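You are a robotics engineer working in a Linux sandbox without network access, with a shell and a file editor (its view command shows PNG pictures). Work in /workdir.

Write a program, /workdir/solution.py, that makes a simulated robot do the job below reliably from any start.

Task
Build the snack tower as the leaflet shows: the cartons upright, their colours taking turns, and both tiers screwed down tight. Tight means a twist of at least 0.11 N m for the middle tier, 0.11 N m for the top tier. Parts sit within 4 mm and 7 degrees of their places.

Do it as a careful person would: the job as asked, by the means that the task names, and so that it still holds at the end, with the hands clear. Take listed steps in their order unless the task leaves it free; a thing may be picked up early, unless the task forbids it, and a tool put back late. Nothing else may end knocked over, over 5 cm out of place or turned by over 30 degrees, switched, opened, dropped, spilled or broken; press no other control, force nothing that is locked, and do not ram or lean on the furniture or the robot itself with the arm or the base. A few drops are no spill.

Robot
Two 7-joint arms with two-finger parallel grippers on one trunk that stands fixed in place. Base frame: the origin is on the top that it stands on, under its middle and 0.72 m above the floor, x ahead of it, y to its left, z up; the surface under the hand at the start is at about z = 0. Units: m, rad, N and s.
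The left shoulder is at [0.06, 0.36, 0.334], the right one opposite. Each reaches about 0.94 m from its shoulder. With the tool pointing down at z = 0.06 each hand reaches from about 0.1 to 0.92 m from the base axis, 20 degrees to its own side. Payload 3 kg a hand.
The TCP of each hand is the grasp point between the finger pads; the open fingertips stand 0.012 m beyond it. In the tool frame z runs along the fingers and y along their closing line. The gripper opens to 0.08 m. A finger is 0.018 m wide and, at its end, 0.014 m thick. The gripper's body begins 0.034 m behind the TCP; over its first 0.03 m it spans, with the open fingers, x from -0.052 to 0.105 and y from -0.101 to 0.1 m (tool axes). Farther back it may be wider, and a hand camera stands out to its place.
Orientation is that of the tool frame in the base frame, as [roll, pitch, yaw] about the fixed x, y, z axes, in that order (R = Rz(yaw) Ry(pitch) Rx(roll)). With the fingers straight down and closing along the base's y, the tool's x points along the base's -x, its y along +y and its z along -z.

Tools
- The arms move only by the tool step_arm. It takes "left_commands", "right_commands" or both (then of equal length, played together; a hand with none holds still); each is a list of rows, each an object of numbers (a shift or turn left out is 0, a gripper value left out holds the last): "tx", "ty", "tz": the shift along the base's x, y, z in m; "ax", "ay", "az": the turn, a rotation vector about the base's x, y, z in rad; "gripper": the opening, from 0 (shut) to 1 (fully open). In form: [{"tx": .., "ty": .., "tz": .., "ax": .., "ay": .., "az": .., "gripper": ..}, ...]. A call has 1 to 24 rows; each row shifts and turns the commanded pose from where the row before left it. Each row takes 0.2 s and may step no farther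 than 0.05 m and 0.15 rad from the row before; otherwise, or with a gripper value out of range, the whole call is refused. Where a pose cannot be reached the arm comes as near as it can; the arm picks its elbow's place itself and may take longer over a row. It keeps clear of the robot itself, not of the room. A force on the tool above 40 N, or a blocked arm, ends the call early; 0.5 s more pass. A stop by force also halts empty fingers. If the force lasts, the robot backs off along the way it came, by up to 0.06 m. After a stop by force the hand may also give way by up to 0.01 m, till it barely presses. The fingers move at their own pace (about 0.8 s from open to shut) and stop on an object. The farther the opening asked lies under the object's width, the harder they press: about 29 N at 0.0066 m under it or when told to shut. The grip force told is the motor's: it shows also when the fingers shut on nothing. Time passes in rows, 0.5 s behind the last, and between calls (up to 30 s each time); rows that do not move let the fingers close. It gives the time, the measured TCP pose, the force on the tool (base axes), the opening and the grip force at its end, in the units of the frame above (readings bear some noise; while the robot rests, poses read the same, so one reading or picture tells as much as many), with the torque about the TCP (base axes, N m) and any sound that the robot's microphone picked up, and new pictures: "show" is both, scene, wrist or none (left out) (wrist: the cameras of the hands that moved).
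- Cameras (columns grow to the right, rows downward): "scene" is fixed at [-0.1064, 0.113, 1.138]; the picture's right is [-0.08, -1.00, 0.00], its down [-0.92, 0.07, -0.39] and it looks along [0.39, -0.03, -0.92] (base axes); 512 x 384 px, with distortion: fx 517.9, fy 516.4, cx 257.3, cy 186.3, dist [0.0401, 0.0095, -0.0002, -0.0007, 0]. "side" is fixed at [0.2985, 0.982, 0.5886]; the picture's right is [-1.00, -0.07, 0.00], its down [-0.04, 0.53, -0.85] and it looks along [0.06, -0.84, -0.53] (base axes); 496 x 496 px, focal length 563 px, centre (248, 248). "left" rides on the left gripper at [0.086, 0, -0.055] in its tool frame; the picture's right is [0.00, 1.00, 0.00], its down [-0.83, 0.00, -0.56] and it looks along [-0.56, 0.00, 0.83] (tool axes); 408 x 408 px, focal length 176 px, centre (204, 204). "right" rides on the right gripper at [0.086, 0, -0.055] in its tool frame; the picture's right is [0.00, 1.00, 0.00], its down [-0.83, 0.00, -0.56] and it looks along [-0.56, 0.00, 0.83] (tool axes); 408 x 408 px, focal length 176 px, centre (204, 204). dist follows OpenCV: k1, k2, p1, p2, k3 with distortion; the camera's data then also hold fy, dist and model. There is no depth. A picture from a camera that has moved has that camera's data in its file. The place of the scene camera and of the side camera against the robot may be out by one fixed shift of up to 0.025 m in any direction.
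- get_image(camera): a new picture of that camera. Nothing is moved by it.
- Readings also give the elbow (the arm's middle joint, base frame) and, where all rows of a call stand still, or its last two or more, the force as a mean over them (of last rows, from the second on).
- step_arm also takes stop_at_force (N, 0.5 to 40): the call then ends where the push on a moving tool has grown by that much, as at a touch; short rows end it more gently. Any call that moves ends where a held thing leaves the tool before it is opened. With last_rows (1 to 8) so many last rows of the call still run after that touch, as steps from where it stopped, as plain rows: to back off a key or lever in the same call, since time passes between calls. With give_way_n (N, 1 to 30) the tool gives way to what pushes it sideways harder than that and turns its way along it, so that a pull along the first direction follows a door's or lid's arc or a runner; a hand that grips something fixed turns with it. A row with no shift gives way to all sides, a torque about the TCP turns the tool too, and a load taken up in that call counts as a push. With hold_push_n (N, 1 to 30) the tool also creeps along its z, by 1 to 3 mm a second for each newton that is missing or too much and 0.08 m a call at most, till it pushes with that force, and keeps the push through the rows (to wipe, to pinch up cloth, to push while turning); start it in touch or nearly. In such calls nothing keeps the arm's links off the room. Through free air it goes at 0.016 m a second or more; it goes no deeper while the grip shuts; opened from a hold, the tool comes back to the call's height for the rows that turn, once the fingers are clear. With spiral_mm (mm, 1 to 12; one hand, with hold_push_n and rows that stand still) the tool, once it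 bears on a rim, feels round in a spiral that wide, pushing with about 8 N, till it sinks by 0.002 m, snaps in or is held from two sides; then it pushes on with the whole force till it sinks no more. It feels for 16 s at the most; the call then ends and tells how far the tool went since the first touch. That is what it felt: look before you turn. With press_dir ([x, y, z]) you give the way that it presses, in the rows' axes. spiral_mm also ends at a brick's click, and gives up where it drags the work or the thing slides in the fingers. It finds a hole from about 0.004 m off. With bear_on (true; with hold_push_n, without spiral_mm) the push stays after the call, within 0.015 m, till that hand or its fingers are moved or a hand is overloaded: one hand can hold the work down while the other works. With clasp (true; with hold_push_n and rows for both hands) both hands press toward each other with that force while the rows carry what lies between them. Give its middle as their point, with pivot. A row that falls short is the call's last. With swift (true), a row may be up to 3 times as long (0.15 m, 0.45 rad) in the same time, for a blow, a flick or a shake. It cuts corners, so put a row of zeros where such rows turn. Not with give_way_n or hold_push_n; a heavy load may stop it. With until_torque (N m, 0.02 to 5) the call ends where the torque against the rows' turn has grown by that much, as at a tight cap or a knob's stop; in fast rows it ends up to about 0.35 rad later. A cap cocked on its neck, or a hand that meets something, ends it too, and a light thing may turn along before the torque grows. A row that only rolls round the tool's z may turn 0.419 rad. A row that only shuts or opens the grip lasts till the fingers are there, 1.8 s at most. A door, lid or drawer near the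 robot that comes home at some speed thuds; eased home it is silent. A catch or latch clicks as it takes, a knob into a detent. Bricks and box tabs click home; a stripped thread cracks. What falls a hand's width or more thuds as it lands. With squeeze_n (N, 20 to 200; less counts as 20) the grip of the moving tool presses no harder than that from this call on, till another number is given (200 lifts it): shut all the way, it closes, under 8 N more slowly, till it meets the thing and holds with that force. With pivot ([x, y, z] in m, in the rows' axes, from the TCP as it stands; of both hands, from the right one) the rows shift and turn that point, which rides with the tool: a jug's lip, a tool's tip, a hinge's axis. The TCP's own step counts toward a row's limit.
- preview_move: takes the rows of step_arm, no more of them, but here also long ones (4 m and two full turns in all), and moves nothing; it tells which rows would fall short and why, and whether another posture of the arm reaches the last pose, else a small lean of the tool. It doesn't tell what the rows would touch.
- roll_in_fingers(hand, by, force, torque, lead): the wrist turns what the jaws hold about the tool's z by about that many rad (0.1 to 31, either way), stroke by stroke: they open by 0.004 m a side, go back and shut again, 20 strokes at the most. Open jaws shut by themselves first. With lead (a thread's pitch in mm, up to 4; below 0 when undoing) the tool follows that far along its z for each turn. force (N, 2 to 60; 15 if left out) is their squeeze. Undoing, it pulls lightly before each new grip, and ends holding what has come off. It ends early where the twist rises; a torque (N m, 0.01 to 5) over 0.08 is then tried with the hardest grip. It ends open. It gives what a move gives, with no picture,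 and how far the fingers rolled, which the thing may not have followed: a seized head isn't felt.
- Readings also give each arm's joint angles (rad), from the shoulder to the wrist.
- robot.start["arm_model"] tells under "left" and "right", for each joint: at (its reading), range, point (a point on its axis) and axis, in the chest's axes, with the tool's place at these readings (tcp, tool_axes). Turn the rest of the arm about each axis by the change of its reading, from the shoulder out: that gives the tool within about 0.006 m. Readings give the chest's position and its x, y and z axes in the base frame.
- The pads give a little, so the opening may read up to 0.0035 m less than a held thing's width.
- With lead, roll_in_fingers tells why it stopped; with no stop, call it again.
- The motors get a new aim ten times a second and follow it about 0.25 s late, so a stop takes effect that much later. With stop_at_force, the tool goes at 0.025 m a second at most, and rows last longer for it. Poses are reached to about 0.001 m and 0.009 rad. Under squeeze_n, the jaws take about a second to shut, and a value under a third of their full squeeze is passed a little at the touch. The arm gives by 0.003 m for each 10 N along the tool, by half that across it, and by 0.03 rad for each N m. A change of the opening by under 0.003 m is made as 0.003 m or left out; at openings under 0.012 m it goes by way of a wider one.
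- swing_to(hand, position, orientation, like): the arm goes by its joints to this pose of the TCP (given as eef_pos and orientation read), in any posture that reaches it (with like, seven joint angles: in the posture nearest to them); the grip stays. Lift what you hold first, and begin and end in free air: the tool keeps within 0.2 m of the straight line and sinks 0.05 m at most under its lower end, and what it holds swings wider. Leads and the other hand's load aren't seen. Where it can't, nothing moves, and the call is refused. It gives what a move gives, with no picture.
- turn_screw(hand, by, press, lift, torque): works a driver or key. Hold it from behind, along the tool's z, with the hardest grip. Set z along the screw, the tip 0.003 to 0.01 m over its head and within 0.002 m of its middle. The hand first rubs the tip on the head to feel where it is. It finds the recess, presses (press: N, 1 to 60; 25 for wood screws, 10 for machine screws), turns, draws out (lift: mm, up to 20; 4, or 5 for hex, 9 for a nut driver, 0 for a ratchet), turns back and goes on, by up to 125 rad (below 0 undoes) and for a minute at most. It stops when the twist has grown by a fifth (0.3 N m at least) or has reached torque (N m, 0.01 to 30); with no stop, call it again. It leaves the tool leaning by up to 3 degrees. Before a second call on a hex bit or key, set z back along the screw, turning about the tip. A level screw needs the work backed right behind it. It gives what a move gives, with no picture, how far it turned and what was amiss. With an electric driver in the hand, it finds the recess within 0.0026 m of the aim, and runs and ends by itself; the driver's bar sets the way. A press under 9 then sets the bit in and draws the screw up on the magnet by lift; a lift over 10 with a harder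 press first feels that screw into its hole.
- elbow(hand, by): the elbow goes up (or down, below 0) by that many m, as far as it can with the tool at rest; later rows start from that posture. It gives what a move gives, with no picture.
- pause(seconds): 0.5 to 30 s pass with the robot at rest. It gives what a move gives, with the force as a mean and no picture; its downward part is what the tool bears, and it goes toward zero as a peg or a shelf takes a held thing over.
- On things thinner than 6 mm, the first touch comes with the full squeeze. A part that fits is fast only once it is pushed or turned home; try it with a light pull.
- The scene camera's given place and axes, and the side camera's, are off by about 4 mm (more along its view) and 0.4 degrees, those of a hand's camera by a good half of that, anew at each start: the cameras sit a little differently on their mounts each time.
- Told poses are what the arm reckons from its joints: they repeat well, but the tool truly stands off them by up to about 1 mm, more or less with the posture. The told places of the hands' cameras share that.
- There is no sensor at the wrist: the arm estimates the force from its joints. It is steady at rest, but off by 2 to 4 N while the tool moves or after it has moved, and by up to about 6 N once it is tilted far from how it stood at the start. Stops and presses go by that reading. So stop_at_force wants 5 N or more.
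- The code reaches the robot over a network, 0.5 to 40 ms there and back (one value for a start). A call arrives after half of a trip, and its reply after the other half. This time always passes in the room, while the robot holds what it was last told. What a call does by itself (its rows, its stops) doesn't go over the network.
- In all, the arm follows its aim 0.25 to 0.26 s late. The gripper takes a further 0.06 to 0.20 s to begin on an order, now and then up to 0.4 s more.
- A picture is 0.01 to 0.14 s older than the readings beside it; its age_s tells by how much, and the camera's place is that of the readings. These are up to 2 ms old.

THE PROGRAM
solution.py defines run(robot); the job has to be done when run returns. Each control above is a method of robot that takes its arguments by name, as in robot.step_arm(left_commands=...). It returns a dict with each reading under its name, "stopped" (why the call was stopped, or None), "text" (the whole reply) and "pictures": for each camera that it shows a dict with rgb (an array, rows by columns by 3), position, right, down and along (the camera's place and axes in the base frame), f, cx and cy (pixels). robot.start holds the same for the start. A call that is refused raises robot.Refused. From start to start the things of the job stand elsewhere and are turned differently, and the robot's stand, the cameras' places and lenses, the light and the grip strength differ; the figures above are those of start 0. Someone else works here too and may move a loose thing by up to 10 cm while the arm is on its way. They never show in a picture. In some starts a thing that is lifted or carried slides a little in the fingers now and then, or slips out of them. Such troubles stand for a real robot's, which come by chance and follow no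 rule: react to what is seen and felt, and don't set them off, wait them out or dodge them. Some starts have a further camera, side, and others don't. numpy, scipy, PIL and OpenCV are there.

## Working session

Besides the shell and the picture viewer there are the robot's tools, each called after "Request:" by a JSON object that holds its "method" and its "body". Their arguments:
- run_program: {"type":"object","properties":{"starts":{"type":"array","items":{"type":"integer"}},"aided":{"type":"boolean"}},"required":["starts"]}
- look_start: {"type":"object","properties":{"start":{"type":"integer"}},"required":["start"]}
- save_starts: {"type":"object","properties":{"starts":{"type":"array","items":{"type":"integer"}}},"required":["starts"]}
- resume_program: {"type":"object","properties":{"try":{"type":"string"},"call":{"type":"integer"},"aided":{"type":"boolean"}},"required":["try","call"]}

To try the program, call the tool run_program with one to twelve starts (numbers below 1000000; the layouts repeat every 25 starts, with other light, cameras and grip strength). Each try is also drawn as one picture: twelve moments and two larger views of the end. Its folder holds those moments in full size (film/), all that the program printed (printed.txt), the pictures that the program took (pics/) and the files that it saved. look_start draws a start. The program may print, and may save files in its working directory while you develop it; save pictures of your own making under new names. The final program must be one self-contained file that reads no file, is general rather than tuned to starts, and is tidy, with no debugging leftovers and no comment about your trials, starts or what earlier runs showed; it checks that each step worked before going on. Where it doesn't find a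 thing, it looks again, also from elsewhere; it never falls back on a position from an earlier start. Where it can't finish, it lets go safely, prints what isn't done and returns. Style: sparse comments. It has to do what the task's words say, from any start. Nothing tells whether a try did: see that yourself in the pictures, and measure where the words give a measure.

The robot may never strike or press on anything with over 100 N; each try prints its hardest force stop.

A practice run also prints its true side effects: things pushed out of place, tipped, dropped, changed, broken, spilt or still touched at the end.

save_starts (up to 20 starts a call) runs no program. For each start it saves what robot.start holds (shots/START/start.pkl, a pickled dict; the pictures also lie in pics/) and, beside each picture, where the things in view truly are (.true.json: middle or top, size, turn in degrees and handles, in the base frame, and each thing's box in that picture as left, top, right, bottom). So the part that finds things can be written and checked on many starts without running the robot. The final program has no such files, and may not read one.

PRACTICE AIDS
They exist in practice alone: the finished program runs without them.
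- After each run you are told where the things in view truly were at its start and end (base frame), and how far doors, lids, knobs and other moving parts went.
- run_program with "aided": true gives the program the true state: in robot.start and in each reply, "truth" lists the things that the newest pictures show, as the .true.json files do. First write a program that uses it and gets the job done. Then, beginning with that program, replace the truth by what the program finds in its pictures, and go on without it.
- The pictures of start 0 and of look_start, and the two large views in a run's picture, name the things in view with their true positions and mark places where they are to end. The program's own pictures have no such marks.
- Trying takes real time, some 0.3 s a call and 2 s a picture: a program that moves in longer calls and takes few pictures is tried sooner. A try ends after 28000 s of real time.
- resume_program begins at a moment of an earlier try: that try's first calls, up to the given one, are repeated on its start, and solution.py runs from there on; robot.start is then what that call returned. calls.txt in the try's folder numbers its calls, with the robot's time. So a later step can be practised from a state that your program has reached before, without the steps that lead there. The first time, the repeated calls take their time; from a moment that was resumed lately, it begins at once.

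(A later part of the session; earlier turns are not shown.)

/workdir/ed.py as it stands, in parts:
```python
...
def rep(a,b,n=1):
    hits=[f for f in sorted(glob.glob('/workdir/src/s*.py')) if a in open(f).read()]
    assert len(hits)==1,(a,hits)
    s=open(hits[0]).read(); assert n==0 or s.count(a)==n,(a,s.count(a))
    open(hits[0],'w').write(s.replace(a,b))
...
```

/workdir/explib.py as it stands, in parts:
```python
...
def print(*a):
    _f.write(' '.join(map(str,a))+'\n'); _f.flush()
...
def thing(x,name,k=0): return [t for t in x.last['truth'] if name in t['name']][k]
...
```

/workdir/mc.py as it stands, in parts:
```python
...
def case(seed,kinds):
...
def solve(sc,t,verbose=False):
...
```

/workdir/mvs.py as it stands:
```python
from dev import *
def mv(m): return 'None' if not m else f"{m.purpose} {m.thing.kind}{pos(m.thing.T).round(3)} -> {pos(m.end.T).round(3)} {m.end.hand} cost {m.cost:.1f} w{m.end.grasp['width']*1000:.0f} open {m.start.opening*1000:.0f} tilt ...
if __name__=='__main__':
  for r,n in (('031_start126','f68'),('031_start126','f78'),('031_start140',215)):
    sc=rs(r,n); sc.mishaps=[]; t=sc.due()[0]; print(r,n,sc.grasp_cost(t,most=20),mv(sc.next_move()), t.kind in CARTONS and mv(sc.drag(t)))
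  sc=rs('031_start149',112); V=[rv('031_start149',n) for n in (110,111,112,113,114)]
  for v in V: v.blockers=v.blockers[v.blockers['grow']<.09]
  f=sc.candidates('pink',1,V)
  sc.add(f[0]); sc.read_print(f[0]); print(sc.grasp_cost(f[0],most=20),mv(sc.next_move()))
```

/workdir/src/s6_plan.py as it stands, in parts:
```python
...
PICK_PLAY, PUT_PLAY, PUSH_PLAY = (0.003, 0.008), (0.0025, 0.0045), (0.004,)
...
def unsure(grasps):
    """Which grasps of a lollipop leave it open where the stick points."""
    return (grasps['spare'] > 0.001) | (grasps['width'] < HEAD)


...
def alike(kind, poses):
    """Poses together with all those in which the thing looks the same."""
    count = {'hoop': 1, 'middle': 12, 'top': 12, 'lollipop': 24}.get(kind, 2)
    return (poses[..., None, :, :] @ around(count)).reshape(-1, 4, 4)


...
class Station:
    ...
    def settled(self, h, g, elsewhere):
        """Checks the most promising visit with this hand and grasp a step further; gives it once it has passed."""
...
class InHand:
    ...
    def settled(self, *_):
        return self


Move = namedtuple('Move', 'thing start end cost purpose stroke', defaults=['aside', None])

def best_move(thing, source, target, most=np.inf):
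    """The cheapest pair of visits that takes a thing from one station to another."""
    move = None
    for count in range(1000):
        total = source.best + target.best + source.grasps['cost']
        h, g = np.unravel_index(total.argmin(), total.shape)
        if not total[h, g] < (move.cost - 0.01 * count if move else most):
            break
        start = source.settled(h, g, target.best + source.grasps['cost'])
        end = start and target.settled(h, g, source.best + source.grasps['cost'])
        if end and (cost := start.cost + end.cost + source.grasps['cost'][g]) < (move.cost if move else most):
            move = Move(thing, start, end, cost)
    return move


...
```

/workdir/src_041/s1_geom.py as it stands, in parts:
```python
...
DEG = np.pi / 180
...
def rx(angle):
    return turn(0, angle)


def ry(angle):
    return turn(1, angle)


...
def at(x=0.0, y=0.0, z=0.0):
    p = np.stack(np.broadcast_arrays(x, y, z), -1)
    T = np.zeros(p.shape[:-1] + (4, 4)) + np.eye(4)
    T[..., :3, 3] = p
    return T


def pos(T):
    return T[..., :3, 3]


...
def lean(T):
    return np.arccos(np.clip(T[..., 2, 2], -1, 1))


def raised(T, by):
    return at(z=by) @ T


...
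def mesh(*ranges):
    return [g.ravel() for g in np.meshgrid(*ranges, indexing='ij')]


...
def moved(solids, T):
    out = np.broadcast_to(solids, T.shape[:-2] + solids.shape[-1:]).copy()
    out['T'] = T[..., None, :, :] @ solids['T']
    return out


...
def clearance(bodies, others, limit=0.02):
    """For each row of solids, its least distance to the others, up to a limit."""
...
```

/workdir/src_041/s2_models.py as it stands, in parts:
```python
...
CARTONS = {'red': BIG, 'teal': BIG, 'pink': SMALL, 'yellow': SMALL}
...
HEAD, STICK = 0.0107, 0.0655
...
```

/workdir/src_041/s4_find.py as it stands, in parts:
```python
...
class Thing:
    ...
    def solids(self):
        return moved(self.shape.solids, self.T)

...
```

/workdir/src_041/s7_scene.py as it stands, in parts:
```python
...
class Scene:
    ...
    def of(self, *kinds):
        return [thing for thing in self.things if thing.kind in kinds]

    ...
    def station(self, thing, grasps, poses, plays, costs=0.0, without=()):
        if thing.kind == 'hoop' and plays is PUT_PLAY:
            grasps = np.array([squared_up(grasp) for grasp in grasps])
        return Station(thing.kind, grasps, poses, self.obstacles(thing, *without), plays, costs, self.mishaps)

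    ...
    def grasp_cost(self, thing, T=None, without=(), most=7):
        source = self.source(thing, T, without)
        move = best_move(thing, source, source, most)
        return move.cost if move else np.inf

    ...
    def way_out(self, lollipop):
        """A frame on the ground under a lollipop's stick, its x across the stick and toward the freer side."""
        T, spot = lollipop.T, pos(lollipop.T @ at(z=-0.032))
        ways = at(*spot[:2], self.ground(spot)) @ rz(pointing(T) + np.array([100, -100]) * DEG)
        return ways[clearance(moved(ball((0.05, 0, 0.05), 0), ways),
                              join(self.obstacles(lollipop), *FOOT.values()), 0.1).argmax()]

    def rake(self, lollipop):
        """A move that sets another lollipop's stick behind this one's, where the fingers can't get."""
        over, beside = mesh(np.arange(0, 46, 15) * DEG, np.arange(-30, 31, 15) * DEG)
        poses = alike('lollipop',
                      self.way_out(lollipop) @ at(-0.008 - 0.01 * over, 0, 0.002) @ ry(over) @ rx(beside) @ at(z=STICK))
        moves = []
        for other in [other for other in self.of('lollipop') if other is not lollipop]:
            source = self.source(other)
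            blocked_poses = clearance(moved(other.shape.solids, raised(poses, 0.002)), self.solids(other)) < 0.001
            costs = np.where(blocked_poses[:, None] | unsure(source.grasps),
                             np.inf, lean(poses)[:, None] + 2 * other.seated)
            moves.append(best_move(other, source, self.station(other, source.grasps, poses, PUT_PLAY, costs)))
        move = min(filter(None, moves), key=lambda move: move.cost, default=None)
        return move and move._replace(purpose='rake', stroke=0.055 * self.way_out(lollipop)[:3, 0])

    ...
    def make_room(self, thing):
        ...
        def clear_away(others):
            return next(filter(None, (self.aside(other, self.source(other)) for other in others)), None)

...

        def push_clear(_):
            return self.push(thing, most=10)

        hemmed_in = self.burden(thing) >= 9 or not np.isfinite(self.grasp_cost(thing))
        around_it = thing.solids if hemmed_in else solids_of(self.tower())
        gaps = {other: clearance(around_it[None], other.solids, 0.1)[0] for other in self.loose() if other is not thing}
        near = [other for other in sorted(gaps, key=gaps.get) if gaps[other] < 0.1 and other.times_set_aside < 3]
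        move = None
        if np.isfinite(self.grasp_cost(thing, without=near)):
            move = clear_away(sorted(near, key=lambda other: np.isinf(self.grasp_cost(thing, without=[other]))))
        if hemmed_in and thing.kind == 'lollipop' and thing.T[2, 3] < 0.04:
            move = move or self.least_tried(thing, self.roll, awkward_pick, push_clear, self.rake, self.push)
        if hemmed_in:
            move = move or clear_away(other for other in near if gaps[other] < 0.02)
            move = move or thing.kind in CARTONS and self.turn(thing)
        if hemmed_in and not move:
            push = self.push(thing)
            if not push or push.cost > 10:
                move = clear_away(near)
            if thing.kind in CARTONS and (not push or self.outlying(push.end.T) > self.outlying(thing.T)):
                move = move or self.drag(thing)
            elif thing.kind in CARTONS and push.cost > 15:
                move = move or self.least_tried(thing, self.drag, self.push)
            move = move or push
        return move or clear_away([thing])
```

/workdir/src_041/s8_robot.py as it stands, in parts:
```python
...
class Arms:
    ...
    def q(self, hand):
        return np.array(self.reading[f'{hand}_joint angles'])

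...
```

```bash
cd /workdir && export OMP_NUM_THREADS=1 && cat > u8.py <<'EOF'
from mc import *
from collections import Counter
def bm(thing, source, target, N):
    for count in range(N):
        total = source.best + target.best + source.grasps['cost']
        h, g = np.unravel_index(total.argmin(), total.shape)
        if not np.isfinite(total[h, g]): return None,count
        start = source.settled(h, g, target.best + source.grasps['cost'])
        end = start and target.settled(h, g, source.best + source.grasps['cost'])
        if end: return Move(thing, start, end, start.cost + end.cost),count
    return None,count
def rake(self, lollipop, O, B):
    over, beside = mesh(np.array(O) * DEG, np.array(B) * DEG)
    poses = alike('lollipop', self.way_out(lollipop) @ at(-0.008 - 0.01 * over, 0, 0.002) @ ry(over) @ rx(beside) @ at(z=STICK))
    other=[other for other in self.of('lollipop') if other is not lollipop][0]
    source = self.source(other)
    bl = clearance(moved(other.shape.solids, raised(poses, 0.002)), self.solids(other)) < 0.001
    costs = np.where(bl[:, None] | unsure(source.grasps), np.inf, lean(poses)[:, None] + 2 * other.seated)
    st=self.station(other, source.grasps, poses, PUT_PLAY, costs); t0=time.time()
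    m,c=bm(other, source, st,6000)
    print(len(source.grasps),(~unsure(source.grasps)).sum(),len(poses),m and (round(m.cost,1),round(lean(m.end.T)/DEG),m.end.hand,m.end.q.round(1)),c,Counter((v.hand,v.q is not None) for v in st.visits.values()),Counter((v.hand,v.q is not None,bool(np.isfinite(v.cost))) for v in source.visits.values()),round(time.time()-t0,1),flush=True)
for s,K in ((52,['hoop','middle','top','lollipop']),(413,['lollipop']),(429,['lollipop']),(477,['lollipop'])):
    w,sc,t=case(s,K); print(s,end=' '); rake(sc,t,[0,15,30,45],[-30,-15,0,15,30])
EOF
timeout 500 python u8.py
```

```text
52 1620 1620 480 (np.float64(3.4), 45, 'right', array([-0.3,  0.2,  0. ,  2.9, -0.3,  1. , -0.7])) 1564 Counter({('right', False): 1365, ('right', True): 109}) Counter({('right', True, True): 86, ('left', True, True): 29}) 8.0
413 1620 1620 480 (np.float64(3.5), 33, 'right', array([-1.8,  0.2,  0.9,  2.9, -0.4,  1. , -0.1])) 1231 Counter({('right', False): 1148, ('right', True): 33}) Counter({('right', True, True): 82, ('left', True, True): 30, ('left', True, False): 1}) 3.3
429 1620 1620 480 (np.float64(3.4), 45, 'right', array([-0.7,  0.2, -0.2,  2.9, -0.2,  1. ,  0.7])) 3974 Counter({('right', False): 3716, ('right', True): 205}) Counter({('right', True, True): 98, ('left', True, True): 24}) 14.0
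477 1620 1620 480 (np.float64(5.9), 47, 'right', array([-0. ,  0.4,  0. ,  2.8, -0.4,  1.1, -0. ])) 1171 Counter({('right', False): 46, ('right', True): 1}) Counter({('right', True, True): 344, ('left', True, True): 243, ('right', False, False): 69, ('right', True, False): 38, ('left', False, False): 27, ('left', True, False): 25}) 16.0
```

```bash
cd /workdir && export OMP_NUM_THREADS=1 && cat > e52.py <<'EOF'
from ed import *
rep('''def best_move(thing, source, target, most=np.inf):''','''def best_move(thing, source, target, most=np.inf, checks=1000):''')
rep('''    for count in range(1000):''','''    for count in range(checks):''')
rep('''            moves.append(best_move(other, source, self.station(other, source.grasps, poses, PUT_PLAY, costs)))
''','''            target = self.station(other, source.grasps, poses, PUT_PLAY, costs)
            moves.append(best_move(other, source, target, checks=6000))
''')
EOF
grep -q "checks=1000" src/s6_plan.py || python e52.py
cat > u9.py <<'EOF'
from mc import *
if sys.argv[1]=='c':
    best_move.__defaults__=(np.inf,6000)
    for s in (41,57,619,28,469,577,708,731,957,1197):
        w,sc,t=case(s,list(CARTONS)); p=pos(t.T).round(3); t0=time.time(); print(s,w,t.kind,p,solve(sc,t),round(time.time()-t0),flush=True)
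else:
    for s,K in ((52,['hoop','middle','top','lollipop']),(413,['lollipop']),(429,['lollipop']),(477,['lollipop'])):
        w,sc,t=case(s,K); t0=time.time(); print(s,solve(sc,t),round(time.time()-t0),flush=True)
EOF
(timeout 400 python u9.py c > a.txt & timeout 400 python u9.py l > b.txt; wait); cat a.txt b.txt
```

```text
41 16 yellow [0.136 0.314 0.008] (False, [None]) 3
57 1 pink [0.148 0.38  0.027] (False, [None]) 3
619 8 teal [0.144 0.327 0.044] (False, ['aside*', None]) 3
28 16 yellow [0.578 0.286 0.009] (False, [None]) 8
469 0 red [0.597 0.436 0.024] (False, [None]) 12
577 10 pink [0.569 0.176 0.009] (False, [None]) 6
708 10 red [0.63  0.279 0.024] (False, ['push', 'aside*', 'push', None]) 10
731 15 red [0.581 0.331 0.011] (False, [None]) 1
957 15 red [0.58  0.348 0.011] (False, [None]) 1
1197 0 red [0.598 0.454 0.024] (False, ['push', 'push', None]) 11
52 (None, ['rake*']) 22
413 (False, [None]) 1
429 (None, ['rake*']) 31
477 (None, ['rake*']) 40
```

```bash
cd /workdir && export OMP_NUM_THREADS=1 && cat > e53.py <<'EOF'
from ed import *
rep('''        move = None
        if np.isfinite(self.grasp_cost(thing, without=near)):''','''        move, rolls = None, thing.kind == 'lollipop' and thing.T[2, 3] < 0.04
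        if np.isfinite(self.grasp_cost(thing, without=near)):''')
rep('''        if hemmed_in and thing.kind == 'lollipop' and thing.T[2, 3] < 0.04:''','''        if hemmed_in and rolls:''')
rep('''        return move or clear_away([thing])
''','''        return move or clear_away([thing]) or (rolls and not hemmed_in and self.rake(thing))
''')
EOF
grep -q "move, rolls" src/s7_scene.py || python e53.py
cat > u10.py <<'EOF'
from mc import *
w,sc,t=case(413,['lollipop']); print(solve(sc,t))
EOF
python u10.py; ./ma.sh 0 4 12; python build.py; python unused.py; awk 'length>120' solution.py | wc -l; diff solution_041.py solution.py
```

```text
(None, ['rake*'])
12 0 left: [] turned [19, 19] calls 445 setbacks 0 aside 2 push 0 [HIT holder, HIT lollipop] 67s
4 0 left: [] turned [19, 19] calls 508 setbacks 3 aside 7 push 0 [] 86s
4:  2 no free way 1 things are not where they were 
12: 
2701 lines
def run 2695 0
def tighten 2578 1
0
1257a1258,1263
>     def way_up(self, T, load, height):
>         """A lift, which draws the load away from a wall or an arm's foot that it lies against."""
>         lifts = at(*(height * UP + 0.018 * np.vstack([0 * UP, around(12)[:, :3, 0]])).T)
>         room = clearance(moved(load, lifts @ T), self.bare[self.bare['half'][:, 2] > 0.15], 0.025)
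>         return lifts[0 if room[0] > 0.004 else room.argmax()]
> 
1321c1327
<         self.q = self.empty_hover = self.laden_hover = self.cost = None
---
>         self.q = self.up = self.empty_hover = self.laden_hover = self.cost = None
1332c1338,1339
<             ends = space.line(self.q, T @ self.back, fingers), space.line(self.q, raised(T, self.lift), fingers)
---
>             self.up = space.way_up(T, self.load, self.lift)
>             ends = space.line(self.q, T @ self.back, fingers), space.line(self.q, self.up @ T, fingers)
1411c1418
< def best_move(thing, source, target, most=np.inf):
---
> def best_move(thing, source, target, most=np.inf, checks=1000):
1414c1421
<     for count in range(1000):
---
>     for count in range(checks):
1968c1975,1976
<             moves.append(best_move(other, source, self.station(other, source.grasps, poses, PUT_PLAY, costs)))
---
>             target = self.station(other, source.grasps, poses, PUT_PLAY, costs)
>             moves.append(best_move(other, source, target, checks=6000))
2022c2030
<         move = None
---
>         move, rolls = None, thing.kind == 'lollipop' and thing.T[2, 3] < 0.04
2025c2033
<         if hemmed_in and thing.kind == 'lollipop' and thing.T[2, 3] < 0.04:
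---
>         if hemmed_in and rolls:
2039c2047
<         return move or clear_away([thing])
---
>         return move or clear_away([thing]) or (rolls and not hemmed_in and self.rake(thing))
2419c2427
<         if stopped := self.arms.step({self.hand: raised(tool, visit.lift)}, 0.01):
---
>         if stopped := self.arms.step({self.hand: visit.up @ tool}, 0.01):
```

```bash
cd /workdir && grep -n "MOCK HIT holder\|MOCK HIT lollipop" runs/m12/out.txt | awk -F: '{print $1,$2}' | tr '\n' ';' | cut -c1-600; echo; n=$(grep -n -m1 "MOCK HIT holder\|MOCK HIT lollipop" runs/m12/out.txt | cut -d: -f1); sed -n "$((n-16)),$((n+30))p" runs/m12/out.txt | uniq | cut -c1-170
```

```text
589 MOCK HIT holder;590 MOCK HIT holder;591 MOCK HIT holder;593 MOCK HIT lollipop;

MOCK HIT top
   525 388 step r n1 g30.4 e(0.0 0.0 0.0|0.0 0.0 0.0) F[0, 0, 0] Tz 0 z270.3 w30.4 
   526 389 step r n3 by(8.1 -22.3 7.8|0.0 0.0 0.0) e(-0.0 -0.0 0.0|0.0 -0.0 -0.0) F[0, 0, 0] Tz 0 z278.1 w30.4 
   527 390 swin r dq 0.00 e(-0.0 0.0 0.0) q[-0.1 -0.2  0.8  2.4  1.7  1.2  0.9] z364.2 w30.4 
  look v139 0.2s lollipop q0.56 d(-0.3 -0.4 0.2|-0.0 -0.0 -0.0) err(0.1 -0.1 -0.4) tilt 0.0/0;
 SEATED lollipop (0.0 0.0 0.2|0.0 0.0 -0.0)
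MOVE roll lollipop[ 0.296 -0.25   0.019] lean 82 -> [ 0.326 -0.253  0.019] lean 82 left cost 3.3 w0 tilt 0/0 [1.1s] real 61
   529 391 swin r dq 0.00 e(-0.0 0.0 0.0) q[ 0.  -0.6  0.   1.8  0.   1.6  0.3] z686.0 w30.4 
   530 392 swin l dq 0.00 e(0.0 0.0 0.0) q[ 0.3 -0.1  0.3  2.1  0.4  1.4 -1.9] z350.8 w80.0 
   531 393 swin l dq 0.00 e(0.0 0.0 0.0) q[ 0.7  0.6  0.5  1.8 -0.4  0.8 -3.3] z147.7 w80.0 
   532 394 step l n1 g0.0 e(0.0 0.0 0.0|0.0 0.0 0.0) F[0, 0, 0] Tz 0 z147.7 w0.0 
  look v140 0.1s lollipop q0.89 d(0.1 -0.0 -0.1|-0.6 0.0 -0.1) err(0.0 -0.1 0.2) tilt 82.8/82;
   534 395 step l n19 by(0.1 0.2 -90.1|0.2 0.4 -0.2) e(-0.0 0.0 0.0|-0.0 -0.0 0.0) F[0, 0, 0] Tz 0 z57.6 w0.0 
  look v141 0.1s lollipop q0.91 d(-0.0 0.0 0.0|0.0 0.0 0.1) err(0.0 -0.0 0.2) tilt 82.8/82;
   536 396 step l n8 by(-0.0 0.0 -15.0|0.0 0.0 0.1) e(-0.0 0.0 0.0|-0.0 -0.0 -0.0) F[0, 0, 0] Tz 0 z42.6 w0.0 
   537 397 step l n5 by(0.0 -0.0 -6.0|0.0 0.0 0.0) e(-0.0 0.0 0.0|-0.0 -0.0 -0.0) F[0, 0, 0] Tz 0 z36.6 w0.0 
MOCK HIT holder
   538 398 step l n13 by(29.8 -3.2 -1.5|0.0 0.0 0.0) e(-0.0 0.0 0.0|-0.0 -0.0 0.0) F[0, 0, 0] Tz 0 z35.1 w0.0 
MOCK HIT lollipop
   539 399 step l n2 by(0.0 0.0 6.0|0.0 0.0 0.0) e(-0.0 0.0 -0.0|0.0 0.0 0.0) F[0, 0, 0] Tz 0 z41.1 w0.0 
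   540 400 step l n1 g0.0 e(0.0 0.0 0.0|0.0 0.0 0.0) F[0, 0, 0] Tz 0 z41.1 w0.0 
   541 401 step l n2 by(0.0 0.0 15.0|0.0 0.0 0.0) e(-0.0 0.0 0.0|-0.0 -0.0 -0.0) F[0, 0, 0] Tz 0 z56.1 w0.0 
   542 402 swin l dq 0.00 e(0.0 0.0 0.0) q[ 0.6  0.7  0.6  1.7 -0.5  0.9 -3.3] z147.7 w0.0 
   543 403 swin l dq 0.00 e(0.0 0.0 0.0) q[ 0.2  0.4  0.9  2.2 -0.4  0.6 -3.3] z199.8 w0.0 
  look v142 0.1s DOUBT lollipop[ 0.31 -0.25  0.02]
   545 404 swin l dq 0.00 e(0.0 0.0 0.0) q[ 0.9  0.8  0.1  1.3  0.1  1.2 -2.2] z187.9 w0.0 
  look v143 0.1s DOUBT lollipop[ 0.31 -0.25  0.02]
   547 405 swin l dq 0.00 e(0.0 0.0 -0.0) q[ 1.   0.3  0.2  2.1  0.1  0.5 -0.5] z207.9 w0.0 
  look v144 0.1s DOUBT lollipop[ 0.31 -0.25  0.02]
 FOUND [0.3s] lollipop[ 0.31 -0.25  0.02] q0.91 missing {}
MOVE seat lollipop[ 0.31  -0.251  0.019] lean 82 -> [0.36  0.115 0.266] lean 0 right cost 2.8 w21 tilt 20/66 [0.2s] real 63
   549 406 swin l dq 0.00 e(0.0 0.0 0.0) q[ 0.5 -0.2  0.1  2.   0.1  1.1 -0.5] z480.7 w0.0 
   550 407 swin l dq 0.00 e(0.0 0.0 0.0) q[ 0.  -0.6  0.   1.8  0.   1.6 -0.5] z686.0 w0.0 
   551 408 swin r dq 0.00 e(-0.0 0.0 0.0) q[ 0.2 -0.3  0.1  1.7 -0.1  1.8 -1.5] z634.0 w30.4 
   552 409 swin r dq 0.00 e(-0.0 0.0 0.0) q[ 0.4 -0.2  0.1  2.8 -0.1  0.9 -3.3] z138.9 w30.4 
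   553 410 step r n1 g28.1 e(0.0 0.0 0.0|0.0 0.0 0.0) F[0, 0, 0] Tz 0 z138.9 w28.1 
  look v145 0.1s lollipop q0.91 d(0.0 -0.0 -0.2|-0.1 0.0 -0.1) err(0.0 -0.0 0.2) tilt 82.5/82;
   555 411 step r n18 by(-1.5 -0.7 -89.9|1.1 -0.8 0.1) e(-0.0 -0.0 0.0|0.0 -0.0 0.0) F[0, 0, 0] Tz 0 z49.0 w28.1 
  look v146 0.1s lollipop q0.87 d(-0.1 -0.0 -0.2|-0.3 0.1 0.0) err(-0.0 -0.1 0.1) tilt 82.8/82;
   557 412 step r n11 by(-6.4 -5.7 -23.7|-0.0 0.0 0.0) e(-0.0 0.0 0.0|0.0 0.0 -0.0) F[0, 0, 0] Tz 0 z25.3 w28.1 
   558 413 step r n1 g0.0 e(0.0 0.0 0.0|0.0 0.0 0.0) F[0, 0, 0] Tz 0 z25.3 w19.7 
   559 414 step r n3 by(0.0 0.0 26.0|0.0 0.0 0.0) e(-0.0 -0.0 0.0|-0.0 -0.0 0.0) F[0, 0, 0] Tz 0 z51.3 w19.7 
   560 415 swin r dq 0.00 e(0.0 -0.0 0.0) q[ 0.4 -0.2  0.1  2.8 -0.1  0.9 -3.3] z141.5 w19.7 
  look v147 0.1s hold q0.87 (0.0 0.0 0.0|0.0 -0.0 0.0) err(-0.0 -0.0 -0.0) tilt 84.6/85;
 PUT seat lollipop[ 0.313 -0.25   0.135] lean 85 -> [0.36  0.115 0.266] lean 0 right cost 0.8 w21 tilt 66 [0.0s]
```

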